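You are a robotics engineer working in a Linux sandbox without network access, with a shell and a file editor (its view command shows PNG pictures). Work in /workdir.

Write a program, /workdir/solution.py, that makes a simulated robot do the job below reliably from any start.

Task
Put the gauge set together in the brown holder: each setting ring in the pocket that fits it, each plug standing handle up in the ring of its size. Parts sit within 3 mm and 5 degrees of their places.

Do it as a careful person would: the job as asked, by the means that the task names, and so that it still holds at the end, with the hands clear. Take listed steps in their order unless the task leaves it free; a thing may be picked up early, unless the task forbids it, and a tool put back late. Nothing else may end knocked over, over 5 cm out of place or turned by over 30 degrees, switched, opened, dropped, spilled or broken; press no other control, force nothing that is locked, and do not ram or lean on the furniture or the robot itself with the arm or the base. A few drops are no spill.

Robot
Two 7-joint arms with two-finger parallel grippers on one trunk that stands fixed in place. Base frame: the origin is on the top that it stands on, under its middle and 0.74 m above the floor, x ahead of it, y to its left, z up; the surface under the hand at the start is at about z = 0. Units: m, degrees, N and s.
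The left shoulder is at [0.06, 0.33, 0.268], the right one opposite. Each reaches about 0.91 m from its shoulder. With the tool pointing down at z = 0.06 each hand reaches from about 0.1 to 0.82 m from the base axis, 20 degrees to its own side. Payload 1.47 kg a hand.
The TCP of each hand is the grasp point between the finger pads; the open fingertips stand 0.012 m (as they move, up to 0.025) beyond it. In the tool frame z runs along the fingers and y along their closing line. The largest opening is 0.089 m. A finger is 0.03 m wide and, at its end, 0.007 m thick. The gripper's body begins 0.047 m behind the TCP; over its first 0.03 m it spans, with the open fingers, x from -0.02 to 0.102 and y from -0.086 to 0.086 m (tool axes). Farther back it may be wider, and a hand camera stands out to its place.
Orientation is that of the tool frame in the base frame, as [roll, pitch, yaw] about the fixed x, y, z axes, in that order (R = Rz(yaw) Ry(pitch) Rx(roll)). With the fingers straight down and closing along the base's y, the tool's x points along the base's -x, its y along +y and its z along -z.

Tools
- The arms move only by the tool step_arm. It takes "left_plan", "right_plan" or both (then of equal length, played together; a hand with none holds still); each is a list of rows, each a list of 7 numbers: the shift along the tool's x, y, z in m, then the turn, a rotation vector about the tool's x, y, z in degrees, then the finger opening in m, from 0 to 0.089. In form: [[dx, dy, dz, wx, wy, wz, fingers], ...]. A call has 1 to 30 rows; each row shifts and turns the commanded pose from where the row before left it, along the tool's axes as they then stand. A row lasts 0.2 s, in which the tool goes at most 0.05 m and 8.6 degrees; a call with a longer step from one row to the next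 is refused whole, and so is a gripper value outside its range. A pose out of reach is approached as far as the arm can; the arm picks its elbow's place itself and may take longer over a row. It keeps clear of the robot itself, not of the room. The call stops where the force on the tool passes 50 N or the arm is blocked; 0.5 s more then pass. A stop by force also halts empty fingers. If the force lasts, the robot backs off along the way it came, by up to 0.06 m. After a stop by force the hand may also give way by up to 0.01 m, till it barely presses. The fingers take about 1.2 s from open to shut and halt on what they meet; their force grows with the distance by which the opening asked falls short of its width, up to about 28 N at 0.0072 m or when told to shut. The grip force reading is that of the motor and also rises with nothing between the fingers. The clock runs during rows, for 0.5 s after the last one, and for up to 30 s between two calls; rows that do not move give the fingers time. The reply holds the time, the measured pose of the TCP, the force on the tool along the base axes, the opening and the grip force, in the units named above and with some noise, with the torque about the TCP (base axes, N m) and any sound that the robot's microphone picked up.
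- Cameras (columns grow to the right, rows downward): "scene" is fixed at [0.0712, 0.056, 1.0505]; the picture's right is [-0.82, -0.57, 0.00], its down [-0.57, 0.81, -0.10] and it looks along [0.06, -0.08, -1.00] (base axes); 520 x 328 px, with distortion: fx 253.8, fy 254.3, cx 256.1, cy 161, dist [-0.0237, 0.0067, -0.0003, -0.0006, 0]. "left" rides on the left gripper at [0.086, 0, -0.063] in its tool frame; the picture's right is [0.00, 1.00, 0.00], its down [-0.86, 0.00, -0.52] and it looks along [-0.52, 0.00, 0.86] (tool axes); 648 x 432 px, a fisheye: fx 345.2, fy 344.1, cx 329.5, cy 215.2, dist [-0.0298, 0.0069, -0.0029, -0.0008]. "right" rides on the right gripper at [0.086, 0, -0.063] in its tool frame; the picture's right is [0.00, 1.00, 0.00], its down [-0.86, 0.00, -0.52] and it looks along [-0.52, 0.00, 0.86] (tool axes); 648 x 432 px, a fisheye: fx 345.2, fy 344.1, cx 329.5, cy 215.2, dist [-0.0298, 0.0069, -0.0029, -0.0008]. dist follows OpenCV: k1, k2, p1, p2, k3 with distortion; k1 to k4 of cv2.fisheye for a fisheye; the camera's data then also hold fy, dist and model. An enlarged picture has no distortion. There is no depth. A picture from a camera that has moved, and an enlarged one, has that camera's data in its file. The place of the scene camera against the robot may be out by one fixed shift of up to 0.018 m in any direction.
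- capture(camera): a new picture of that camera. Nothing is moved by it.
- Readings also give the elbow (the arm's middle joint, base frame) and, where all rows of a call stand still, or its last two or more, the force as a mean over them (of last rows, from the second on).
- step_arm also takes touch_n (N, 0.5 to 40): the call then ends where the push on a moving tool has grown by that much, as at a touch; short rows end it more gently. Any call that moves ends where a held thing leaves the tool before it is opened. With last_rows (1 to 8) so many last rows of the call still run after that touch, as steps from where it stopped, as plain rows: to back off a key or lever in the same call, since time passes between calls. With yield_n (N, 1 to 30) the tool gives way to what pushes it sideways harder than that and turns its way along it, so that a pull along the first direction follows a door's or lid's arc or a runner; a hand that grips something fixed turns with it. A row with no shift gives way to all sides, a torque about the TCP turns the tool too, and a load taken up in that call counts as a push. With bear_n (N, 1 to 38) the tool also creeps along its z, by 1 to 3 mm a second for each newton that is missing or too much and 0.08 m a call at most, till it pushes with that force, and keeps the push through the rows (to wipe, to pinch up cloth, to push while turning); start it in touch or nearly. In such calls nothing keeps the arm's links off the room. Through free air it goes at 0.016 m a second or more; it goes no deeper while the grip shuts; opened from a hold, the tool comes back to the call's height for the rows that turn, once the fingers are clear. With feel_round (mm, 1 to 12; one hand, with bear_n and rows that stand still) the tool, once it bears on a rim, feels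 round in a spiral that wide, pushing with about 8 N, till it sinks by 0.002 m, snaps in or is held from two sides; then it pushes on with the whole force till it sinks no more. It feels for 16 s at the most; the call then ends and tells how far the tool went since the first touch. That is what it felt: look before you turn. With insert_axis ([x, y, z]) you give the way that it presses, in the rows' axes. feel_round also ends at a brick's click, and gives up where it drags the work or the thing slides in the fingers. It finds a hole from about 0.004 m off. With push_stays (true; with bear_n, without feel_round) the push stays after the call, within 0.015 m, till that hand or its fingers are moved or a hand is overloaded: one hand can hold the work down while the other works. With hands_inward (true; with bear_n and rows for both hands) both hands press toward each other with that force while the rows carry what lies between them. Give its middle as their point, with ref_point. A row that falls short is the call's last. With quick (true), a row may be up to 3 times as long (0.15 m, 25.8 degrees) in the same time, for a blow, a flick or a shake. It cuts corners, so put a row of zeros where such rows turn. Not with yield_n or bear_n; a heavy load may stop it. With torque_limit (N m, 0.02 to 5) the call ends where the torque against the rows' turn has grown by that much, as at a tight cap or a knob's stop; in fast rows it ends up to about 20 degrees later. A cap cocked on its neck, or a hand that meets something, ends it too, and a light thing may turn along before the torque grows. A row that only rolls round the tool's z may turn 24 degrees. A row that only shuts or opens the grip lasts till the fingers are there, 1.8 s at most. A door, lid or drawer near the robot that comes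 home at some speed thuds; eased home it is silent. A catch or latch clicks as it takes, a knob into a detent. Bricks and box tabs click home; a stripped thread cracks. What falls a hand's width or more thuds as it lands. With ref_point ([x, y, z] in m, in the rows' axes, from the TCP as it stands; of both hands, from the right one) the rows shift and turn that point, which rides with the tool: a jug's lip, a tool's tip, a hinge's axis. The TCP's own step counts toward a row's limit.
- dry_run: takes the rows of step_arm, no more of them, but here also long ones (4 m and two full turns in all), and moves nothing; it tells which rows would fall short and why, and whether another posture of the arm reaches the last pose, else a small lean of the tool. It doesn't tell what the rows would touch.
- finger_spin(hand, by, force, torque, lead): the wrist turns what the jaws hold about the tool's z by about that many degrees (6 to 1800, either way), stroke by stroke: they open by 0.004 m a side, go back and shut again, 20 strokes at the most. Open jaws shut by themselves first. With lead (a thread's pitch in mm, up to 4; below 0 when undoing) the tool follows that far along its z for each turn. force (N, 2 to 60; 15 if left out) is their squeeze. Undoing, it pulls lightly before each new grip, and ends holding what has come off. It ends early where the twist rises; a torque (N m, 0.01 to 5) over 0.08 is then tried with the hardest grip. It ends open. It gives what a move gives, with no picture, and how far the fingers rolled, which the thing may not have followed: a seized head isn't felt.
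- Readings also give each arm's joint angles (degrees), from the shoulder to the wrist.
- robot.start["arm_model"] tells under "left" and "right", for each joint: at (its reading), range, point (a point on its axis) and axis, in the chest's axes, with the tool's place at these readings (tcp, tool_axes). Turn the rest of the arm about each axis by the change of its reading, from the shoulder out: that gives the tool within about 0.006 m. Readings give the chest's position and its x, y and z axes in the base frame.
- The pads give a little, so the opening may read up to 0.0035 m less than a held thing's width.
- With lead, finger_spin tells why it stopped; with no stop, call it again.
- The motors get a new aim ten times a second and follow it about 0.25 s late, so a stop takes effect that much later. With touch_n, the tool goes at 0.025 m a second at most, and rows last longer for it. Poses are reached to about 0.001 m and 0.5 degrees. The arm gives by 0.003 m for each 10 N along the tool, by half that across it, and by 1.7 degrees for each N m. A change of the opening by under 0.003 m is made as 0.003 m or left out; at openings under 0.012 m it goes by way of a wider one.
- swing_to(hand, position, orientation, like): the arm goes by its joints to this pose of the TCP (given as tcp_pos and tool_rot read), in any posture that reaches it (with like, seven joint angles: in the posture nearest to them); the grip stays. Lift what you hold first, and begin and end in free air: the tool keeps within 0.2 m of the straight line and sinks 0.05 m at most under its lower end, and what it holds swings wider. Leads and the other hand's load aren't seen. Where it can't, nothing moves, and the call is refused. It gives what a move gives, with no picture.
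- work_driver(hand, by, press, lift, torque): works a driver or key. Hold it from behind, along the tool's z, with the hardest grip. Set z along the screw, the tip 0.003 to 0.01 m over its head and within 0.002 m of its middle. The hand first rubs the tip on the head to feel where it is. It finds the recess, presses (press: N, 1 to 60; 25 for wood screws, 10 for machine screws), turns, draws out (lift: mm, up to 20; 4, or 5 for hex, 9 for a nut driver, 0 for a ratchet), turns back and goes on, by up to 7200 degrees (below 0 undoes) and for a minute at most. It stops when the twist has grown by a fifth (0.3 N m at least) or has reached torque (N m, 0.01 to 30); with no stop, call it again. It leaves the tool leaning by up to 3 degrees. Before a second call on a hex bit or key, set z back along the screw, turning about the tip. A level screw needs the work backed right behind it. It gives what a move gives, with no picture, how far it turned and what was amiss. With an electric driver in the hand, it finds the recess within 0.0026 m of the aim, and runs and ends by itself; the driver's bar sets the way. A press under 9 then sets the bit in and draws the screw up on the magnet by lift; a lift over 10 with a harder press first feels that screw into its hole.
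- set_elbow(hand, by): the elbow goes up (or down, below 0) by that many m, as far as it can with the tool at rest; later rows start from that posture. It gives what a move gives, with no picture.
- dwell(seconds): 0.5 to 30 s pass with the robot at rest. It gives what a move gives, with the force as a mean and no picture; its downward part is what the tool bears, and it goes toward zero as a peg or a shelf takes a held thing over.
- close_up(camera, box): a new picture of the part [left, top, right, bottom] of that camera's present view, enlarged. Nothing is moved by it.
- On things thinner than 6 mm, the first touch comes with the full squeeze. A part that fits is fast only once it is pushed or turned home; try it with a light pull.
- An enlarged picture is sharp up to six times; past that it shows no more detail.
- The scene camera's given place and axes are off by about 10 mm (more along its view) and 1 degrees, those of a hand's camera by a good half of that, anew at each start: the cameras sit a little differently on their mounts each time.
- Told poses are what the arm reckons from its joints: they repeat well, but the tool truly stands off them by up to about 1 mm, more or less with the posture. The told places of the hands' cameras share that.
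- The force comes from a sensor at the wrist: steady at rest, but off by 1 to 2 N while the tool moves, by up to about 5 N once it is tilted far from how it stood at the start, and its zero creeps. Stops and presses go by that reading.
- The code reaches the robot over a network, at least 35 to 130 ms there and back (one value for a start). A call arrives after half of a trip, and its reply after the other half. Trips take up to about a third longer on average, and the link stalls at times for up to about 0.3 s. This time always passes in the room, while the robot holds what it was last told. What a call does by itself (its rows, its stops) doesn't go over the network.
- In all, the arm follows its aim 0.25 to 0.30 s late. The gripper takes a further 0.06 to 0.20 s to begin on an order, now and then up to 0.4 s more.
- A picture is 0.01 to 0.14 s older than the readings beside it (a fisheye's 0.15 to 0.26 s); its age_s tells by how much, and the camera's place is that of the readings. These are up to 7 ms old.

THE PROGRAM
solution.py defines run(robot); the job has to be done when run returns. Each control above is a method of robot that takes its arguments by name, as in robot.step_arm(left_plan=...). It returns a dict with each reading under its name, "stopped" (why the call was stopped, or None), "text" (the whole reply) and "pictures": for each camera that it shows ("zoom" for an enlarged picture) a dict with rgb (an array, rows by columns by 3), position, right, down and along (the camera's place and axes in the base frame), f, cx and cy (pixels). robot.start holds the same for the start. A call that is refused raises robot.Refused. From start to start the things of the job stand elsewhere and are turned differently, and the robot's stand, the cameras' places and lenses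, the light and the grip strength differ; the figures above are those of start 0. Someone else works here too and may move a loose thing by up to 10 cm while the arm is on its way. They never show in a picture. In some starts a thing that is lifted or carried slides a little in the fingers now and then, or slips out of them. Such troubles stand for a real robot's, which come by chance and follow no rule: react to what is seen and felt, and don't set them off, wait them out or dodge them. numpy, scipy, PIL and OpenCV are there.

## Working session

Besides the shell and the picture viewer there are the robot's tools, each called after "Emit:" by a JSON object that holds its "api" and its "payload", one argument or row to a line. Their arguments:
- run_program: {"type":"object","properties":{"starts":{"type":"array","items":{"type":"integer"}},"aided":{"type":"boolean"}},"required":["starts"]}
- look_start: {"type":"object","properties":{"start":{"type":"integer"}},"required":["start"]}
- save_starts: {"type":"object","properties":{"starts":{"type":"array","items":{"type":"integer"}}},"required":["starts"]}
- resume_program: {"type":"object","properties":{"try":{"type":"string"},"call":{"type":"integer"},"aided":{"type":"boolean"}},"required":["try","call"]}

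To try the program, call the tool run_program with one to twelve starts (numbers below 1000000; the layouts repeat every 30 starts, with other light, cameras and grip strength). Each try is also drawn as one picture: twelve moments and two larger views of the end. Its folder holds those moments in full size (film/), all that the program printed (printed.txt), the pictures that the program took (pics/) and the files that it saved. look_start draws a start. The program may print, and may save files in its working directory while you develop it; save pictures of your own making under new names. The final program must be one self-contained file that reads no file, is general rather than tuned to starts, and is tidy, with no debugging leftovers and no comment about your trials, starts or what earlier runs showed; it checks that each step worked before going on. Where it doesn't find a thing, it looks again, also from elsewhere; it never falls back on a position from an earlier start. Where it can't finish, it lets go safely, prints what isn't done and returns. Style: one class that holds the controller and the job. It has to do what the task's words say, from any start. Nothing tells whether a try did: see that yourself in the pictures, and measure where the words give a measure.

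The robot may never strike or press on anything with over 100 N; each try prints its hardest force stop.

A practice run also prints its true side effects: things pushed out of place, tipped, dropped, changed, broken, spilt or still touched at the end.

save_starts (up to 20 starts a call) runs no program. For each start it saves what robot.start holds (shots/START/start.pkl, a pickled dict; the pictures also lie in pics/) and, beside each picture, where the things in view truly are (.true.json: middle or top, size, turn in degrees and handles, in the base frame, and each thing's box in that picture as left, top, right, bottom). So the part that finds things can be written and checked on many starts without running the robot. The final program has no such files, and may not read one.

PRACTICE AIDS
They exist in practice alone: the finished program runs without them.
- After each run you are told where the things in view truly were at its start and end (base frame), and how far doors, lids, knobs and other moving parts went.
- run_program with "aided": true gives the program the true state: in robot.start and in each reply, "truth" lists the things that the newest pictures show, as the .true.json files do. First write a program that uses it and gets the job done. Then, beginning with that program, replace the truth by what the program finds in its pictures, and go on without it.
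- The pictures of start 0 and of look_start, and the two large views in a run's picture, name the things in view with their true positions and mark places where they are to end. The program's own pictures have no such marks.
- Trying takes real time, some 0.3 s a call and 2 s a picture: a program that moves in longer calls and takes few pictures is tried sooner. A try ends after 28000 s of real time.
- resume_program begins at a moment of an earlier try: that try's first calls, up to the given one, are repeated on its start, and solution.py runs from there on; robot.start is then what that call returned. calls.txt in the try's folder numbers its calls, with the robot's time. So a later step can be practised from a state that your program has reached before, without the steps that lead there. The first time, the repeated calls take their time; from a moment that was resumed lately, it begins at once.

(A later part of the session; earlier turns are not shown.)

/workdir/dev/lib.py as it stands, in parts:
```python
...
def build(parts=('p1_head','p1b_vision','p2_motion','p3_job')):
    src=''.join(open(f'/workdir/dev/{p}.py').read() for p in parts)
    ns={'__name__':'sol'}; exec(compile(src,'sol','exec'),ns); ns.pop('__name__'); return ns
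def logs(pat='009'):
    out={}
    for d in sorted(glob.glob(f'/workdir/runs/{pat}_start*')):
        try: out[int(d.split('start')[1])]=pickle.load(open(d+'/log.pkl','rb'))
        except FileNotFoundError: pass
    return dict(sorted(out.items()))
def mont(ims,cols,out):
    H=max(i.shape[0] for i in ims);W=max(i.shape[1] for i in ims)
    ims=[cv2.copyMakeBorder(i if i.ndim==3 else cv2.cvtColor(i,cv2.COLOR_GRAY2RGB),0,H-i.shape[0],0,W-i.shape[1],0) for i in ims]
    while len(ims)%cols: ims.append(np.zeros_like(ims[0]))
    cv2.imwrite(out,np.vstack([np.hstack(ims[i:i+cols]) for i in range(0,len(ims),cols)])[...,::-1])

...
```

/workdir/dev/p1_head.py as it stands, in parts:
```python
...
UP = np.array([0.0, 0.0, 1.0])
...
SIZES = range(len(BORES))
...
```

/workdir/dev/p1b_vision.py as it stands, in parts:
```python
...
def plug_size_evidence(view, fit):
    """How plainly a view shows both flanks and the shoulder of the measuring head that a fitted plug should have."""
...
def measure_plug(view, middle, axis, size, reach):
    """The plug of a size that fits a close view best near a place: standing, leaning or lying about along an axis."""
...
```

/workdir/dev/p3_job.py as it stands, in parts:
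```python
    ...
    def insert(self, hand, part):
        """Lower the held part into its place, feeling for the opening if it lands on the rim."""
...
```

```bash
cd /workdir; cat > tmp/t20.py <<'E'
import sys,time; sys.path.insert(0,'dev')
from lib import *
ns=build(); globals().update(ns)
np.set_printoptions(linewidth=200,suppress=True,precision=2)
L=logs(); t=time.time(); n=0
for s,l in L.items():
    out=[]
    for k,(p,v) in enumerate(l.get('id',[])):
        mid=np.array(p['centre'])+[0.002,-0.002,0.015]
        fits=[measure_plug(v,mid,UP,z,0.008) for z in SIZES]
        e=np.array([plug_size_evidence(v,f)*(f.share>0.5) for f in fits]); n+=1
        out.append(f"{k}:{e[k]:.2f}/{np.delete(e,k).max():.2f} q{fits[k].quality:.2f} s{fits[k].share:.2f}")
    print(s,' | '.join(out),flush=True)
print((time.time()-t)/n)
E
python3 tmp/t20.py
```

```text
1 0:0.84/0.06 q0.83 s0.93 | 1:0.85/0.04 q0.82 s0.74 | 2:1.17/0.04 q0.84 s0.86 | 3:0.45/0.07 q0.90 s0.95 | 4:0.40/0.13 q0.96 s1.00
3 
4 0:0.57/0.07 q0.96 s1.00 | 1:0.74/0.05 q0.98 s1.00 | 2:1.16/0.07 q0.96 s1.00 | 3:0.50/0.13 q0.93 s1.00 | 4:0.54/0.06 q0.75 s0.86
6 0:0.52/0.07 q0.93 s1.00 | 1:0.97/0.07 q0.93 s1.00 | 2:1.14/0.08 q0.97 s1.00 | 3:0.52/0.06 q0.98 s1.00 | 4:0.39/0.22 q0.98 s1.00
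10 0:0.58/0.04 q0.87 s0.88 | 1:0.76/0.03 q0.91 s1.00 | 2:0.99/0.07 q0.70 s0.86 | 3:0.47/0.08 q0.83 s0.88 | 4:0.38/0.06 q0.93 s1.00
11 0:0.74/0.05 q0.97 s1.00 | 1:0.77/0.04 q0.95 s0.98 | 2:1.07/0.07 q0.96 s1.00 | 3:0.51/0.10 q0.96 s1.00 | 4:0.46/0.07 q0.81 s0.90
15 0:0.69/0.06 q0.93 s0.97 | 1:0.80/0.04 q0.98 s1.00 | 2:1.00/0.07 q0.93 s1.00 | 3:0.69/0.07 q0.63 s0.67 | 4:0.56/0.03 q0.89 s0.86
20 0:0.79/0.07 q0.96 s1.00 | 1:0.99/0.04 q0.93 s1.00 | 2:1.06/0.05 q0.75 s0.98 | 3:0.69/0.05 q0.97 s1.00 | 4:0.74/0.06 q0.97 s1.00
21 0:0.52/0.06 q0.95 s1.00 | 1:0.94/0.04 q0.94 s1.00 | 2:1.02/0.06 q0.96 s1.00 | 3:0.42/0.08 q0.94 s1.00 | 4:0.46/0.10 q0.85 s1.00
22 0:0.68/0.07 q0.94 s1.00 | 1:0.63/0.07 q0.92 s0.98 | 2:1.14/0.08 q0.95 s1.00 | 3:0.55/0.13 q0.91 s1.00 | 4:0.47/0.12 q0.92 s1.00
26 
27 0:0.49/0.07 q0.95 s1.00 | 1:0.71/0.04 q0.87 s1.00 | 2:1.29/0.07 q0.97 s1.00 | 3:0.51/0.13 q0.96 s1.00 | 4:0.37/0.05 q0.89 s0.93
0.3859909677505493
```

Emit:
{"api": "run_program", "payload": {
  "starts": [2,27,26,4,6,23],
  "aided": true
}}

```text
start 2: the program ran to its end; ended at 834 s after 661 calls; force stops 0; side effects: none; picture: runs/011_start2/film.png
truly, at the start (base frame, m): setting ring middle [0.34, 0.203, 0.009], turned -4.0 degrees; setting plug middle [0.45, -0.38, 0.043], turned -54.0 degrees; setting ring middle [0.484, -0.054, 0.009], turned 94.0 degrees; setting plug middle [0.509, -0.461, 0.043], turned -54.0 degrees; setting ring middle [0.437, 0.066, 0.009], turned 25.0 degrees; setting plug middle [0.423, -0.342, 0.043], turned -54.0 degrees; setting ring middle [0.257, 0.176, 0.009], turned -86.0 degrees; setting plug middle [0.408, -0.124, 0.035], turned 25.0 degrees; setting ring middle [0.16, 0.222, 0.009], turned 44.0 degrees;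 setting plug middle [0.291, -0.584, 0.035], turned 149.0 degrees; inner link middle [0.46, 0.46, 0.015], turned -88.0 degrees; inner link middle [0.39, 0.4, 0.015], turned -94.0 degrees; inner link middle [0.39, 0.52, 0.015], turned -87.0 degrees; outer plate middle [0.315, 0.399, 0.022], turned -90.0 degrees; outer plate middle [0.315, 0.511, 0.022], turned -90.0 degrees; plate rest middle [0.285, 0.455, 0.01], turned -90.0 degrees
truly, at the end (base frame, m): setting ring middle [0.275, 0.014, 0.021], turned -32.0 degrees; setting plug middle [0.274, 0.014, 0.047], turned 16.0 degrees; setting ring middle [0.275, -0.04, 0.021], turned 82.0 degrees; setting plug middle [0.275, -0.041, 0.047], turned 15.0 degrees; setting ring middle [0.275, -0.102, 0.021], turned -5.0 degrees; setting plug middle [0.275, -0.103, 0.047], turned 0.0 degrees; setting ring middle [0.274, -0.169, 0.021], turned -86.0 degrees; setting plug middle [0.274, -0.169, 0.047], turned 46.0 degrees; setting ring middle [0.16, 0.222, 0.009], turned 44.0 degrees; setting plug middle [0.291, -0.584, 0.035], turned 149.0 degrees
Trouble with the 25 mm ring: no hand can reach it.
Trouble with the 25 mm ring: no hand can reach it.
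Trouble with the 25 mm ring: no hand can reach it.
Trouble with the 25 mm ring: no hand can reach it.
Trouble with the 25 mm ring: no hand can reach it.
Trouble with the 25 mm ring: no hand can reach it.
Not in place: the 25 mm ring, the 25 mm plug.

start 27: the program ran to its end; ended at 672 s after 517 calls; force stops 0; side effects: none; picture: runs/011_start27/film.png
truly, at the start (base frame, m): setting ring middle [0.331, 0.099, 0.009], turned -37.0 degrees; setting plug middle [0.33, -0.371, 0.043], turned -92.0 degrees; setting ring middle [0.138, -0.015, 0.009], turned -50.0 degrees; setting plug middle [0.327, -0.471, 0.043], turned -92.0 degrees; setting ring middle [0.401, -0.185, 0.009], turned -126.0 degrees; setting plug middle [0.332, -0.325, 0.043], turned -92.0 degrees; setting ring middle [0.323, 0.168, 0.009], turned 100.0 degrees; setting plug middle [0.508, -0.275, 0.035], turned -97.0 degrees; setting ring middle [0.365, -0.023, 0.009], turned 178.0 degrees; setting plug middle [0.152, -0.375, 0.035], turned 2.0 degrees; stock tub middle [0.55, 0.025, 0.03], turned -87.0 degrees; gauge stand middle [0.328, -0.421, 0.012], turned -92.0 degrees; inner link middle [0.34, 0.4, 0.015], turned -94.0 degrees; outer plate middle [0.265, 0.399, 0.022], turned -90.0 degrees
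truly, at the end (base frame, m): setting ring middle [0.225, 0.014, 0.021], turned -52.0 degrees; setting plug middle [0.225, 0.014, 0.047], turned -45.0 degrees; setting ring middle [0.225, -0.041, 0.021], turned -122.0 degrees; setting plug middle [0.225, -0.041, 0.047], turned 1.0 degrees; setting ring middle [0.225, -0.101, 0.021], turned -96.0 degrees; setting plug middle [0.225, -0.101, 0.047], turned -45.0 degrees; setting ring middle [0.225, -0.169, 0.021], turned 59.0 degrees; setting plug middle [0.225, -0.169, 0.047], turned -74.0 degrees; setting ring middle [0.224, -0.241, 0.021], turned 135.0 degrees; setting plug middle [0.224, -0.242, 0.047], turned 0.0 degrees
Trouble with the 25 mm ring: it is no longer where it was.
Trouble with the 25 mm plug: the right hand did not arrive: out of reach.
All rings and plugs are in place.

start 26: the program ran to its end; ended at 652 s after 607 calls; force stops 0; side effects: none; picture: runs/011_start26/film.png
truly, at the start (base frame, m): setting ring middle [0.313, 0.129, 0.009], turned -130.0 degrees; setting plug middle [0.306, -0.253, 0.043], turned -104.0 degrees; setting ring middle [0.379, 0.222, 0.009], turned -14.0 degrees; setting plug middle [0.282, -0.35, 0.043], turned -104.0 degrees; setting ring middle [0.355, -0.039, 0.009], turned 7.0 degrees; setting plug middle [0.317, -0.208, 0.043], turned -104.0 degrees; setting ring middle [0.079, 0.166, 0.009], turned 139.0 degrees; setting plug middle [0.466, -0.217, 0.035], turned 148.0 degrees; setting ring middle [0.196, 0.292, 0.009], turned 16.0 degrees; setting plug middle [0.141, -0.451, 0.035], turned 94.0 degrees; inner link middle [0.36, 0.51, 0.015], turned -88.0 degrees; stock tub middle [0.5, 0.075, 0.03], turned -87.0 degrees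; inner link middle [0.29, 0.45, 0.015], turned -94.0 degrees; inner link middle [0.29, 0.57, 0.015], turned -87.0 degrees; outer plate middle [0.215, 0.449, 0.022], turned -90.0 degrees; outer plate middle [0.215, 0.561, 0.022], turned -90.0 degrees
truly, at the end (base frame, m): setting ring middle [0.175, 0.063, 0.021], turned -115.0 degrees; setting plug middle [0.306, -0.253, 0.043], turned -104.0 degrees; setting ring middle [0.175, 0.009, 0.021], turned -58.0 degrees; setting plug middle [0.282, -0.35, 0.043], turned -104.0 degrees; setting ring middle [0.175, -0.052, 0.021], turned -9.0 degrees; setting plug middle [0.317, -0.208, 0.043], turned -104.0 degrees; setting ring middle [0.384, 0.05, 0.009], turned -131.0 degrees; setting plug middle [0.466, -0.217, 0.035], turned 148.0 degrees; setting ring middle [0.175, -0.192, 0.021], turned 167.0 degrees; setting plug middle [0.141, -0.451, 0.035], turned 94.0 degrees; gauge stand middle [0.294, -0.302, 0.012], turned -104.0 degrees; stock tub middle [0.502, 0.075, 0.03], turned -87.0 degrees
Trouble with the 20 mm ring: the fingers met something on their way down.
Trouble with the 20 mm ring: the fingers met something on their way down.
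Trouble with the 20 mm ring: the fingers met something on their way down.
Trouble with the 20 mm ring: the fingers met something on their way down.
Trouble with the 20 mm ring: the fingers met something on their way down.
Trouble with the 25 mm ring: the left hand did not arrive: out of reach.
Trouble with the 25 mm ring: the left hand did not arrive: out of reach.
Trouble with the 25 mm ring: the left hand did not arrive: out of reach.
Trouble with the 25 mm ring: the left hand did not arrive: out of reach.
Trouble with the 25 mm ring: the left hand did not arrive: out of reach.
Trouble with the 8 mm plug: the left hand did not arrive: out of reach.
Trouble with the 8 mm plug: the left hand did not arrive: out of reach.
Trouble with the 8 mm plug: the left hand did not arrive: out of reach.
Trouble with the 8 mm plug: the left hand did not arrive: out of reach.
Trouble with the 8 mm plug: the left hand did not arrive: out of reach.
Trouble with the 8 mm plug: the left hand did not arrive: out of reach.
Trouble with the 12 mm plug: the left hand did not arrive: out of reach.
Trouble with the 12 mm plug: the left hand did not arrive: out of reach.
Trouble with the 12 mm plug: the left hand did not arrive: out of reach.
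Trouble with the 12 mm plug: the left hand did not arrive: out of reach.
Trouble with the 12 mm plug: the left hand did not arrive: out of reach.
Trouble with the 12 mm plug: the left hand did not arrive: out of reach.
Trouble with the 16 mm plug: the left hand did not arrive: out of reach.
Trouble with the 16 mm plug: the left hand did not arrive: out of reach.
Trouble with the 16 mm plug: the left hand did not arrive: out of reach.
Trouble with the 16 mm plug: the left hand did not arrive: out of reach.
Trouble with the 16 mm plug: the left hand did not arrive: out of reach.
Trouble with the 16 mm plug: the left hand did not arrive: out of reach.
Trouble with the final check: the left hand did not arrive: out of reach.
Trouble with the left hand: the left hand did not arrive: out of reach.
Not in place: the 20 mm ring, the 25 mm ring, the 8 mm plug, the 12 mm plug, the 16 mm plug, the 20 mm plug, the 25 mm plug.

start 4: the program ran to its end; ended at 781 s after 604 calls; force stops 1, the hardest at 50 N; side effects: none; picture: runs/011_start4/film.png
truly, at the start (base frame, m): setting ring middle [0.243, 0.161, 0.009], turned -81.0 degrees; setting plug middle [0.308, -0.402, 0.043], turned -82.0 degrees; setting ring middle [0.383, 0.08, 0.009], turned 117.0 degrees; setting plug middle [0.321, -0.501, 0.043], turned -82.0 degrees; setting ring middle [0.39, 0.001, 0.009], turned 157.0 degrees; setting plug middle [0.301, -0.356, 0.043], turned -82.0 degrees; setting ring middle [0.076, 0.142, 0.009], turned -149.0 degrees; setting plug middle [0.48, -0.344, 0.035], turned -141.0 degrees; setting ring middle [0.105, 0.032, 0.009], turned 151.0 degrees; setting plug middle [0.12, -0.503, 0.035], turned -47.0 degrees; inner link middle [0.34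, 0.4, 0.015], turned -94.0 degrees; outer plate middle [0.265, 0.399, 0.022], turned -90.0 degrees; stock tub middle [0.55, 0.025, 0.03], turned -87.0 degrees; inner link middle [0.41, 0.46, 0.015], turned -88.0 degrees; outer plate middle [0.205, 0.399, 0.022], turned -90.0 degrees; plate rest middle [0.235, 0.455, 0.01], turned -90.0 degrees
truly, at the end (base frame, m): setting ring middle [0.225, 0.014, 0.021], turned -79.0 degrees; setting plug middle [0.225, 0.014, 0.047], turned 0.0 degrees; setting ring middle [0.225, -0.042, 0.021], turned 90.0 degrees; setting plug middle [0.225, -0.042, 0.047], turned 0.0 degrees; setting ring middle [0.225, -0.103, 0.021], turned 128.0 degrees; setting plug middle [0.225, -0.103, 0.047], turned -15.0 degrees; setting ring middle [0.225, -0.17, 0.021], turned -173.0 degrees; setting plug middle [0.225, -0.17, 0.047], turned -90.0 degrees; setting ring middle [0.224, -0.243, 0.021], turned 113.0 degrees; setting plug middle [0.224, -0.243, 0.047], turned 45.0 degrees
Trouble with the survey: the left hand was stopped on its way: stopped (left hand): the force on the tool passed its limit at 50 N (the readings are from after the stop); the commanded pose is now the measured one.
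Trouble with the 20 mm ring: the right hand was stopped on its way: stopped (left hand): the arm was blocked (arm near the other arm); the commanded pose is now the measured one.
All rings and plugs are in place.

start 6: the program ran to its end; ended at 699 s after 555 calls; force stops 0; side effects: none; picture: runs/011_start6/film.png
truly, at the start (base frame, m): setting ring middle [0.4, 0.036, 0.009], turned 173.0 degrees; setting plug middle [0.373, -0.451, 0.043], turned -92.0 degrees; setting ring middle [0.143, -0.009, 0.009], turned 59.0 degrees; setting plug middle [0.369, -0.551, 0.043], turned -92.0 degrees; setting ring middle [0.312, 0.083, 0.009], turned 149.0 degrees; setting plug middle [0.375, -0.405, 0.043], turned -92.0 degrees; setting ring middle [0.387, -0.104, 0.009], turned -90.0 degrees; setting plug middle [0.188, -0.307, 0.035], turned -135.0 degrees; setting ring middle [0.352, 0.174, 0.009], turned 37.0 degrees; setting plug middle [0.473, -0.478, 0.035], turned -2.0 degrees; inner link middle [0.39, 0.35, 0.015], turned -94.0 degrees; outer plate middle [0.315, 0.349, 0.022], turned -90.0 degrees; stock tub middle [0.6, -0.025, 0.03], turned -87.0 degrees; outer plate middle [0.255, 0.349, 0.022], turned -90.0 degrees; inner link middle [0.46, 0.41, 0.015], turned -88.0 degrees; plate rest middle [0.285, 0.405, 0.01], turned -90.0 degrees
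truly, at the end (base frame, m): setting ring middle [0.275, -0.036, 0.021], turned 159.0 degrees; setting plug middle [0.275, -0.036, 0.047], turned -15.0 degrees; setting ring middle [0.275, -0.091, 0.021], turned -18.0 degrees; setting plug middle [0.275, -0.091, 0.047], turned -74.0 degrees; setting ring middle [0.275, -0.152, 0.021], turned 140.0 degrees; setting plug middle [0.275, -0.152, 0.047], turned -29.0 degrees; setting ring middle [0.275, -0.219, 0.021], turned -108.0 degrees; setting plug middle [0.275, -0.219, 0.047], turned -120.0 degrees; setting ring middle [0.275, -0.292, 0.021], turned 11.0 degrees; setting plug middle [0.275, -0.292, 0.047], turned 46.0 degrees
Trouble with the 12 mm ring: it is no longer where it was.
Trouble with the 12 mm ring: the right hand did not arrive: stopped in row 4 (right hand): the held thing left the tool; the commanded pose is now the measured one.
Trouble with the 25 mm ring: the left hand was stopped on its way: stopped (left hand): the held thing left the tool; the commanded pose is now the measured one.
All rings and plugs are in place.

start 23: the program ran to its end; ended at 664 s after 517 calls; force stops 0; side effects: none; picture: runs/011_start23/film.png
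truly, at the start (base frame, m): setting ring middle [0.393, 0.267, 0.009], turned -170.0 degrees; setting plug middle [0.365, -0.393, 0.043], turned -86.0 degrees; setting ring middle [0.447, 0.107, 0.009], turned 171.0 degrees; setting plug middle [0.373, -0.493, 0.043], turned -86.0 degrees; setting ring middle [0.069, 0.088, 0.009], turned -44.0 degrees; setting plug middle [0.362, -0.347, 0.043], turned -86.0 degrees; setting ring middle [0.4, -0.149, 0.009], turned -56.0 degrees; setting plug middle [0.187, -0.298, 0.035], turned 163.0 degrees; setting ring middle [0.248, 0.18, 0.009], turned 84.0 degrees; setting plug middle [0.501, -0.357, 0.035], turned 94.0 degrees; outer plate middle [0.315, 0.399, 0.022], turned -90.0 degrees; inner link middle [0.39, 0.4, 0.015], turned -94.0 degrees; outer plate middle [0.255, 0.399, 0.022], turned -90.0 degrees; stock tub middle [0.6, 0.025, 0.03], turned -87.0 degrees; inner link middle [0.46, 0.46, 0.015], turned -88.0 degrees; plate rest middle [0.285, 0.455, 0.01], turned -90.0 degrees
truly, at the end (base frame, m): setting ring middle [0.275, 0.014, 0.021], turned 146.0 degrees; setting plug middle [0.275, 0.014, 0.047], turned -15.0 degrees; setting ring middle [0.275, -0.042, 0.021], turned 144.0 degrees; setting plug middle [0.275, -0.042, 0.047], turned 0.0 degrees; setting ring middle [0.275, -0.103, 0.021], turned 114.0 degrees; setting plug middle [0.275, -0.103, 0.047], turned -44.0 degrees; setting ring middle [0.275, -0.168, 0.021], turned -71.0 degrees; setting plug middle [0.275, -0.168, 0.047], turned -105.0 degrees; setting ring middle [0.275, -0.242, 0.021], turned 54.0 degrees; setting plug middle [0.275, -0.242, 0.047], turned 120.0 degrees; outer plate middle [0.315, 0.399, 0.022], turned -90.0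 degrees
Trouble with the 16 mm ring: it is no longer where it was.
All rings and plugs are in place.
```

```bash
cd /workdir; cat > tr.sh <<'E'
#!/bin/sh
# tr.sh run from to
awk -v a=$2 -v b=$3 '$1>=a && $1<=b' runs/$1/trace.txt | sed 's/it found no way there; nothing moved//; s/the force on the tool changed by as much as was asked/TOUCH/; s/it sank and bears again, or is held from two sides/SANK/; s/ size \[[^]]*\]//' | cut -c1-${4:-230}
E
chmod +x tr.sh; grep -n "assemble\|!!" runs/011_start26/trace.txt | cut -c1-120 | head -24; grep -n "assemble\|!!" runs/011_start4/trace.txt | cut -c1-120 | head -12
```

```text
68:185  227.1  assemble the 8 mm ring
86:225  271.4  assemble the 12 mm ring
99:250  303.6  assemble the 16 mm ring
112:275  333.5  assemble the 20 mm ring
150:348  413.4  assemble the 20 mm ring
153:356  427.3    !! the fingers met something on their way down
156:358  429.3  assemble the 20 mm ring
159:366  440.0    !! the fingers met something on their way down
162:368  441.9  assemble the 20 mm ring
165:376  452.7    !! the fingers met something on their way down
168:378  454.6  assemble the 20 mm ring
171:386  465.3    !! the fingers met something on their way down
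174:388  467.2  assemble the 20 mm ring
177:396  478.1    !! the fingers met something on their way down
180:398  480.0  assemble the 25 mm ring
214:460  552.1  assemble the 25 mm ring
226:485  603.2    !! the left hand did not arrive: out of reach
229:487  604.5  assemble the 25 mm ring
234:492  605.9    !! the left hand did not arrive: out of reach
237:492  605.9  assemble the 25 mm ring
242:497  607.0    !! the left hand did not arrive: out of reach
245:497  607.0  assemble the 25 mm ring
250:502  608.2    !! the left hand did not arrive: out of reach
253:502  608.2  assemble the 25 mm ring
60:189  237.6    !! the left hand was stopped on its way: stopped (left hand): the force on the tool passed its limit at
74:298  377.0  assemble the 8 mm ring
92:338  422.1  assemble the 12 mm ring
105:363  453.2  assemble the 16 mm ring
119:388  491.8  assemble the 20 mm ring
124:397  502.0    !! the right hand was stopped on its way: stopped (left hand): the arm was blocked (arm near the other
127:397  502.0  assemble the 20 mm ring
140:419  529.4  assemble the 25 mm ring
153:444  561.0  assemble the 8 mm plug
169:470  598.1  assemble the 12 mm plug
185:498  638.5  assemble the 16 mm plug
201:523  669.6  assemble the 20 mm plug
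```

```bash
cd /workdir; ./tr.sh 011_start4 0 140; sed -n '50,100p' runs/011_start4/calls.txt | cut -c1-200 | grep -v "capture\|dry_run" | tail -30
```

```text
 52   55.9  calibrate -> right [-4.1, 1.8, -13.0] [-0.39  0.14 -0.19] [[226.1, 14.7], [226.1, -40.3], [226.0, -101.3], [226.1, -168.5], [226.1, -241.4]] 0.715 -0.710
100  107.1  calibrate -> left [-7.6, 3.8, -1.5] [-0.35 -0.1   0.27] [[225.3, 13.2], [225.5, -41.7], [225.7, -102.8], [225.9, -169.8], [226.1, -243.3]] 0.725 -0.710
100  107.1  inspect ring 1.77 [105.5, 29.9, 18.0] [0. 0. 1.]
109  147.3    measure ring4 q0.84 sh[1.   0.58] at [106.6, 31.8, -0.0] tilt 0.0 err [1.6, -0.2, -0.0] true tilt 0
117  156.2    measure ring4 q0.85 sh[0.98 0.67] at [107.0, 32.7, 0.0] tilt 0.0 err [2.0, 0.7, 0.0] true tilt 0
117  156.2  inspect ring 1.77 [243.7, 159.9, 18.0] [0. 0. 1.]
126  167.9    measure ring0 q0.79 sh[1.   0.67] at [243.8, 160.2, -0.0] tilt 0.0 err [0.8, -0.8, -0.0] true tilt 0
126  167.9  inspect ring 1.66 [389.5, -0.1, 18.0] [0. 0. 1.]
135  178.9    measure ring2 q0.80 sh[1.   0.79] at [391.2, 0.9, 0.0] tilt 0.0 err [1.2, -0.1, 0.0] true tilt 0
135  178.9  inspect ring 1.60 [384.9, 80.3, 18.0] [0. 0. 1.]
51 55.9 s step_arm
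54 59.5 s step_arm
55 62.8 s swing_to
56 64.5 s swing_to
57 65.5 s step_arm
59 67.1 s swing_to
60 68.1 s step_arm
62 70.2 s swing_to
63 71.1 s step_arm
65 72.9 s swing_to
66 73.9 s step_arm
68 77.1 s swing_to
70 78.2 s step_arm
71 79.2 s step_arm
74 80.6 s step_arm
75 82.3 s swing_to
77 83.4 s step_arm
78 84.4 s step_arm
81 85.8 s step_arm
82 89.0 s swing_to
84 90.0 s step_arm
85 91.0 s step_arm
88 92.4 s step_arm
89 95.2 s swing_to
91 96.2 s step_arm
92 97.2 s step_arm
95 98.7 s step_arm
96 105.0 s swing_to
98 106.1 s step_arm
99 107.1 s step_arm
```

```bash
cd /workdir; ./tr.sh 011_start4 170 200 300 | grep -v "evidence\|measure plug"; ./tr.sh 011_start4 388 400 300; echo; ./tr.sh 011_start26 275 358 | grep -v "measure_grip"; ./tr.sh 011_start26 398 497 | grep -v measure_grip
```

```text
177  224.7  inspect plug 1.45 [321.1, -503.5, 54.0] [0. 0. 1.]
185  231.8  inspect plug 0.89 [491.5, 597.5, 54.0] [0. 0. 1.]
189  237.6    swing_to left {} [540.3, 570.4, 180.5] F [-0.9, 0.4, -0.5] w 0.0887 hand): the force on the tool passed its limit at 50 N (the readings are from after the stop) [] 
189  237.6    !! the left hand was stopped on its way: stopped (left hand): the force on the tool passed its limit at 50 N (the readings are from after the stop); the commanded pose is now the measured one
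388  491.8    measure ring2 q0.69 sh[1.   0.83] at [225.9, -102.6, 12.0] tilt 0.0 err [0.9, -0.6, 0.0] true tilt 0
388  491.8    sits -> True off [0.4, 0.1, 0.0]
388  491.8  assemble the 20 mm ring
392  496.8    REFUSED swing_to  [0.076 0.142 0.17 ] [ 79.   4.   9. 122.  -1.  54. -31.]
394  498.4    REFUSED swing_to  [0.076 0.142 0.17 ] [ 79.   4.   9. 122.  -1.  54. -31.]
396  500.3    REFUSED swing_to  [0.076 0.142 0.17 ] [ 79.   4.   9. 122.  -1.  54. -31.]
397  502.0    swing_to right {} [243.7, 102.1, 222.8] F [-3.1, 1.8, -0.7] w 0.0887 hand): the arm was blocked (arm near the other arm) [] (array([ 80.,   4.,   8., 122.,  -1.,  54., -46.]), [44.0, 0.0, 23.4, 118.0, -1.1, 61.5, -39.4])
397  502.0    !! the right hand was stopped on its way: stopped (left hand): the arm was blocked (arm near the other arm); the commanded pose is now the measured one
397  502.0  recover 
397  502.0  recover 
397  502.0  assemble the 20 mm ring

275  333.5    measure ring2 q0.72 sh[1.   0.96] at [175.1, -51.6, 12.1] tilt 0.0 err [0.1, 0.4, 0.1] true tilt 0
275  333.5    sits -> True off [-0.2, -0.3, 0.1]
275  333.5  assemble the 20 mm ring
279  338.7    REFUSED swing_to  [0.08  0.167 0.17 ] [ 81.   9.   7. 116.  -1.  55. -46.]
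281  340.4    REFUSED swing_to  [0.08  0.167 0.17 ] [ 81.   9.   7. 116.  -1.  55. -46.]
283  342.4    REFUSED swing_to  [0.08  0.167 0.17 ] [ 81.   9.   7. 116.  -1.  55. -46.]
284  342.4    REFUSED swing_to  [0.08  0.167 0.17 ] [ 82.   9.   6. 116.  -1.  55. -62.]
286  343.3    REFUSED swing_to  [0.08  0.167 0.17 ] [ 82.   9.   6. 116.  -1.  55. -62.]
288  344.5    REFUSED swing_to  [0.08  0.167 0.17 ] [ 82.   9.   6. 116.  -1.  55. -62.]
289  344.5    REFUSED swing_to  [0.08  0.167 0.17 ] [ 78.   9.  10. 116.  -2.  55.  29.]
291  345.5    REFUSED swing_to  [0.08  0.167 0.17 ] [ 78.   9.  10. 116.  -2.  55.  29.]
293  348.2    REFUSED swing_to  [0.08  0.167 0.17 ] [ 78.   9.  10. 116.  -2.  55.  29.]
294  348.2    REFUSED swing_to  [0.08  0.167 0.17 ] [ 78.   9.  10. 116.  -2.  55.  44.]
296  349.2    REFUSED swing_to  [0.08  0.167 0.17 ] [ 78.   9.  10. 116.  -2.  55.  44.]
298  350.4    REFUSED swing_to  [0.08  0.167 0.17 ] [ 78.   9.  10. 116.  -2.  55.  44.]
299  350.4    REFUSED swing_to  [0.08  0.167 0.17 ] [ 77.   9.  11. 116.  -2.  55.  59.]
301  351.4    REFUSED swing_to  [0.08  0.167 0.17 ] [ 77.   9.  11. 116.  -2.  55.  59.]
303  352.6    REFUSED swing_to  [0.08  0.167 0.17 ] [ 77.   9.  11. 116.  -2.  55.  59.]
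305  354.6    REFUSED swing_to  [0.08  0.167 0.17 ] [  31.  -35.   33.  154. -158.  -59.  -72.]
307  357.2    REFUSED swing_to  [0.08  0.167 0.17 ] [  31.  -35.   33.  154. -158.  -59.  -72.]
309  363.2    REFUSED swing_to  [0.08  0.167 0.17 ] [  31.  -35.   33.  154. -158.  -59.  -72.]
313  371.7    measure ring3 q0.78 sh[1.   0.92] at [79.8, 165.9, 0.1] tilt 0.0 err [0.8, -0.1, 0.1] true tilt 0
315  377.1    step_arm left {'touch_n': 4} [79.8, 165.7, 30.1] F [0.0, 0.0, 0.0] w 0.0721  [] 
316  377.1    measure ring3 q0.55 sh[0.85 0.96] at [78.7, 165.5, 0.1] tilt 0.0 err [-0.3, -0.5, 0.1] true tilt 0
318  380.2    pick -> left cost 5.2 direct True q [146.  -6. -57. 160. 168. -23. -50.] w 0.05 grip [0.6, -0.3, 30.0]
321  382.1    dry left hand would fall short: row 3, 4, 5, 6, 7, 8 (row 3: joint 1 at its end (1 is at the shoulder); short by 0.031 m and 5.0 degrees; another posture of the arm reaches the last pose)
326  388.6    dry left hand would fall short: row 3 (row 3: the arm would meet the other arm; short by 0.042 m and 0.0 degrees; another posture of the arm reaches the last pose)
327  388.6    dry left hand would fall short: row 3 (row 3: the arm would meet the other arm; short by 0.042 m and 0.0 degrees; another posture of the arm reaches the last pose)
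329  389.9    dry left hand would fall short: row 2, 3 (row 2: the arm would meet the other arm; short by 0.01 m and 0.0 degrees; another posture of the arm reaches the last pose)
330  389.9    dry left hand would fall short: row 2, 3 (row 2: the arm would meet the other arm; short by 0.01 m and 0.0 degrees; another posture of the arm reaches the last pose)
332  391.2    dry left hand would fall short: row 3 (row 3: the arm would meet the other arm; short by 0.042 m and 0.0 degrees; another posture of the arm reaches the last pose)
334  395.6    dry left hand would fall short: row 3 (row 3: the arm would meet the other arm; short by 0.042 m and 0.0 degrees; another posture of the arm reaches the last pose)
336  398.7    dry left hand would fall short: row 2, 3 (row 2: the arm would meet the other arm; short by 0.01 m and 0.0 degrees; another posture of the arm reaches the last pose)
337  398.7    dry left hand would fall short: row 2, 3 (row 2: the arm would meet the other arm; short by 0.01 m and 0.0 degrees; another posture of the arm reaches the last pose)
339  400.0    dry left hand would fall short: row 2, 3 (row 2: the arm would meet the other arm; short by 0.01 m and 0.0 degrees; another posture of the arm reaches the last pose)
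339  400.0    carry -> False q [ 54.  35.  34.  84. 160. -67. -29.]
339  400.0    set_aside left
341  403.5      carry -> True q [ 21.  30.  28.  98. 164. -56.  -5.]
344  408.4      step_arm left {'touch_n': 2} [385.4, 48.8, 30.1] F [-0.1, 0.0, -2.1] w 0.05  13 (left hand): TOUCH [] 
348  413.4  assemble the 20 mm ring
354  421.6    measure ring3 q0.72 sh[1.   0.88] at [384.4, 51.1, 0.1] tilt 0.0 err [0.4, 1.1, 0.1] true tilt 0
356  427.3    step_arm left {'touch_n': 4} [384.3, 51.6, 31.4] F [-0.8, 0.2, -0.1] w 0.0711  16 (left hand): TOUCH [] 
356  427.3    !! the fingers met something on their way down
356  427.3  recover 
356  427.3  recover 
358  429.3  assemble the 20 mm ring
398  480.0  assemble the 25 mm ring
401  482.9    REFUSED swing_to  [0.196 0.293 0.169] [ -28.  -38.   26.  157. -162.  -59.  118.]
404  490.0    REFUSED swing_to  [0.196 0.293 0.169] [ -28.  -38.   26.  157. -162.  -59.  118.]
405  490.0    REFUSED swing_to  [0.196 0.293 0.169] [ -31.  -39.   27.  157. -160.  -60.  131.]
407  491.2    REFUSED swing_to  [0.196 0.293 0.169] [ -31.  -39.   27.  157. -160.  -60.  131.]
409  492.4    REFUSED swing_to  [0.196 0.293 0.169] [ -31.  -39.   27.  157. -160.  -60.  131.]
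413  501.7    measure ring4 q0.71 sh[1.   0.88] at [196.0, 293.0, 0.1] tilt 0.0 err [0.0, 1.0, 0.1] true tilt 0
415  507.2    step_arm left {'touch_n': 4} [196.3, 292.3, 29.8] F [-0.2, 0.2, 0.1] w 0.0775  [] 
416  507.2    measure ring4 q0.66 sh[1. 1.] at [195.4, 293.1, 0.1] tilt 0.0 err [-0.6, 1.1, 0.1] true tilt 0
418  511.0    pick -> left cost 6.5 direct True q [  70.  -12.  -44.  166.  160.  -23. -121.] w 0.0561 grip [0.1, -0.3, 29.7]
423  514.8    REFUSED swing_to  [ 0.176 -0.191  0.17 ] [ 72.  50.  12.  53. 170. -77. -67.]
425  517.5    REFUSED swing_to  [ 0.176 -0.191  0.17 ] [ 72.  50.  12.  53. 170. -77. -67.]
427  520.2    REFUSED swing_to  [ 0.176 -0.191  0.17 ] [ 72.  50.  12.  53. 170. -77. -67.]
428  520.2    dry left hand would fall short: row 10, 11 (row 10: the arm would meet the other arm; short by 0.031 m and 0.0 degrees; another posture of the arm reaches the last pose)
429  520.2    REFUSED swing_to  [ 0.176 -0.191  0.17 ] [ 73.  50.  11.  53. 171. -77. -53.]
431  521.4    REFUSED swing_to  [ 0.176 -0.191  0.17 ] [ 73.  50.  11.  53. 171. -77. -53.]
433  522.6    REFUSED swing_to  [ 0.176 -0.191  0.17 ] [ 73.  50.  11.  53. 171. -77. -53.]
434  522.6    dry left hand would fall short: row 10, 11 (row 10: the arm would meet the other arm; short by 0.03 m and 0.0 degrees; another posture of the arm reaches the last pose)
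436  525.7    dry left hand would fall short: row 2, 3 (row 2: the arm would meet the other arm; short by 0.03 m and 0.0 degrees; another posture of the arm reaches the last pose)
437  525.7    dry left hand would fall short: row 3, 4 (row 3: the arm would meet the other arm; short by 0.031 m and 0.0 degrees; another posture of the arm reaches the last pose)
438  525.7    REFUSED swing_to  [ 0.176 -0.191  0.17 ] [ 73.  50.  12.  53. 170. -78.   7.]
440  528.7    REFUSED swing_to  [ 0.176 -0.191  0.17 ] [ 73.  50.  12.  53. 170. -78.   7.]
442  530.1    REFUSED swing_to  [ 0.176 -0.191  0.17 ] [ 73.  50.  12.  53. 170. -78.   7.]
443  530.1    dry left hand would fall short: row 10, 11 (row 10: the arm would meet the other arm; short by 0.03 m and 0.0 degrees; another posture of the arm reaches the last pose)
445  533.0    dry left hand would fall short: row 2, 3 (row 2: the arm would meet the other arm; short by 0.029 m and 0.0 degrees; another posture of the arm reaches the last pose)
446  533.0    dry left hand would fall short: row 5, 6 (row 5: the arm would meet the other arm; short by 0.03 m and 0.0 degrees; another posture of the arm reaches the last pose)
447  533.0    REFUSED swing_to  [ 0.176 -0.191  0.17 ] [ 73.  51.  12.  52. 170. -78.  38.]
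449  535.4    REFUSED swing_to  [ 0.176 -0.191  0.17 ] [ 73.  51.  12.  52. 170. -78.  38.]
451  538.5    REFUSED swing_to  [ 0.176 -0.191  0.17 ] [ 73.  51.  12.  52. 170. -78.  38.]
451  538.5    carry -> False q [ 22.  -6.   4. 103. 171. -78.  37.]
451  538.5    set_aside left
453  542.2      carry -> True q [ 31.  47.  27.  69. 159. -68.  73.]
456  547.1      step_arm left {'touch_n': 2} [425.4, -30.9, 30.1] F [-0.4, 0.1, -2.9] w 0.0561  12 (left hand): TOUCH [] 
460  552.1  assemble the 25 mm ring
468  563.4    measure ring4 q0.71 sh[1.   0.88] at [424.4, -31.0, 0.1] tilt 0.0 err [0.4, 1.0, 0.1] true tilt 0
470  568.7    step_arm left {'touch_n': 4} [424.1, -31.2, 29.4] F [-0.3, 0.1, -0.2] w 0.0775  [] 
471  568.7    measure ring4 q0.72 sh[0.88 1.  ] at [423.7, -30.6, 0.1] tilt 0.0 err [-0.3, 1.4, 0.1] true tilt 0
472  570.9    pick -> left cost 0.7 direct True q [ 44.  26.   1. 119.  -0.  36. 105.] w 0.0561 grip [0.4, -0.6, 29.3]
476  576.1    carry -> True q [ 63.  20.  16. 111.  -6.  50. 112.]
477  576.1    sight_seat -> [-0.7, -0.2, 0.0]
481  581.6    step_arm left {'touch_n': 3} [175.5, -192.5, 47.2] F [-0.1, -0.2, -2.9] w 0.0561  9 (left hand): TOUCH [] 
482  599.2    step_arm left {'feel_round': 4} [175.1, -191.7, 41.4] F [2.9, -6.6, 4.0] w 0.0561  [] 
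482  599.2    insert -> foot 11.6
485  603.2    !! the left hand did not arrive: out of reach
485  603.2  recover 
485  603.2  recover 
487  604.5  assemble the 25 mm ring
488  604.5    dry left hand would fall short: row 1, 2 (row 1: the arm would meet the other arm; short by 0.012 m and 0.0 degrees; no clear posture reaches the last pose from here; it does with the tool turned by [-13.0, -8.0, 0.0
489  604.5    dry left hand would fall short: row 1, 2 (row 1: the arm would meet the other arm; short by 0.012 m and 0.0 degrees; no clear posture reaches the last pose from here; it does with the tool turned by [-15.0, 4.0, 0.0]
490  604.5    dry left hand would fall short: row 1, 2 (row 1: the arm would meet the other arm; short by 0.012 m and 0.0 degrees; no clear posture reaches the last pose from here; it does with the tool turned by [-15.0, 4.0, 0.0]
491  604.5    dry left hand would fall short: row 1 (row 1: the arm would meet the other arm; short by 0.012 m and 0.0 degrees; another posture of the arm reaches the last pose)
492  605.9    !! the left hand did not arrive: out of reach
492  605.9  recover 
492  605.9  recover 
492  605.9  assemble the 25 mm ring
493  605.9    dry left hand would fall short: row 1 (row 1: the arm would meet the other arm; short by 0.028 m and 0.0 degrees; no clear posture reaches the last pose from here; it does with the tool turned by [-13.0, -8.0, 0.0] d
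494  605.9    dry left hand would fall short: row 1 (row 1: the arm would meet the other arm; short by 0.028 m and 0.0 degrees; no clear posture reaches the last pose from here; it does with the tool turned by [-13.0, -8.0, 0.0] d
495  605.9    dry left hand would fall short: row 1 (row 1: the arm would meet the other arm; short by 0.028 m and 0.0 degrees; no clear posture reaches the last pose from here; it does with the tool turned by [-13.0, -8.0, 0.0] d
496  605.9    dry left hand would fall short: row 1 (row 1: the arm would meet the other arm; short by 0.028 m and 0.0 degrees; no clear posture reaches the last pose from here; it does with the tool turned by [-13.0, -8.0, 0.0] d
497  607.0    !! the left hand did not arrive: out of reach
497  607.0  recover 
497  607.0  recover 
497  607.0  assemble the 25 mm ring
```

```bash
cd /workdir; ls runs/011_start4/film runs/011_start4/pics | head -60 | tr '\n' ' '; python3 - <<'E'
import sys; sys.path.insert(0,'dev')
from lib import *
l=pickle.load(open('runs/011_start4/log.pkl','rb'))
print([(v.n,v.hand) for v in l['views'] if v.n<200])
V=[v for v in l['views'] if v.hand=='left' and v.n<70]
mont([v.rgb for v in V][:6],3,'tmp/a.png')
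E
```

```text
runs/011_start4/film: 00_0s.png 01_26s.png 02_54s.png 03_89s.png 04_145s.png 05_181s.png 06_225s.png 07_278s.png 08_368s.png 09_513s.png 10_637s.png 11_781s.png  runs/011_start4/pics: 000_left.json 000_left.png 000_right.json 000_right.png 000_scene.json 000_scene.png 005_right.json 005_right.png 008_right.json 008_right.png 012_right.json 012_right.png 015_right.json 015_right.png 019_right.json 019_right.png 022_right.json 022_right.png 028_right.json 028_right.png 036_right.json 036_right.png 044_right.json 044_right.png 052_right.json 052_right.png 060_right.json 060_right.png 068_left.json 068_left.png 071_left.json 071_left.png 075_left.json 075_left.png 078_left.json 078_left.png 084_left.json 084_left.png 092_left.json 092_left.png 100_left.json 100_left.png 108_left.json 108_left.png 116_left.json [(0, 'right'), (0, 'left'), (4, 'right'), (7, 'right'), (10, 'right'), (13, 'right'), (16, 'right'), (19, 'right'), (24, 'right'), (31, 'right'), (38, 'right'), (45, 'right'), (52, 'right'), (58, 'left'), (61, 'left'), (64, 'left'), (67, 'left'), (72, 'left'), (79, 'left'), (86, 'left'), (93, 'left'), (100, 'left'), (108, 'right'), (109, 'right'), (116, 'right'), (117, 'right'), (125, 'left'), (126, 'left'), (134, 'right'), (135, 'right'), (143, 'left'), (144, 'left'), (151, 'left'), (152, 'left'), (160, 'right'), (161, 'right'), (168, 'right'), (169, 'right'), (176, 'right'), (177, 'right'), (184, 'right'), (185, 'right'), (193, 'right'), (196, 'right'), (199, 'right')]
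```

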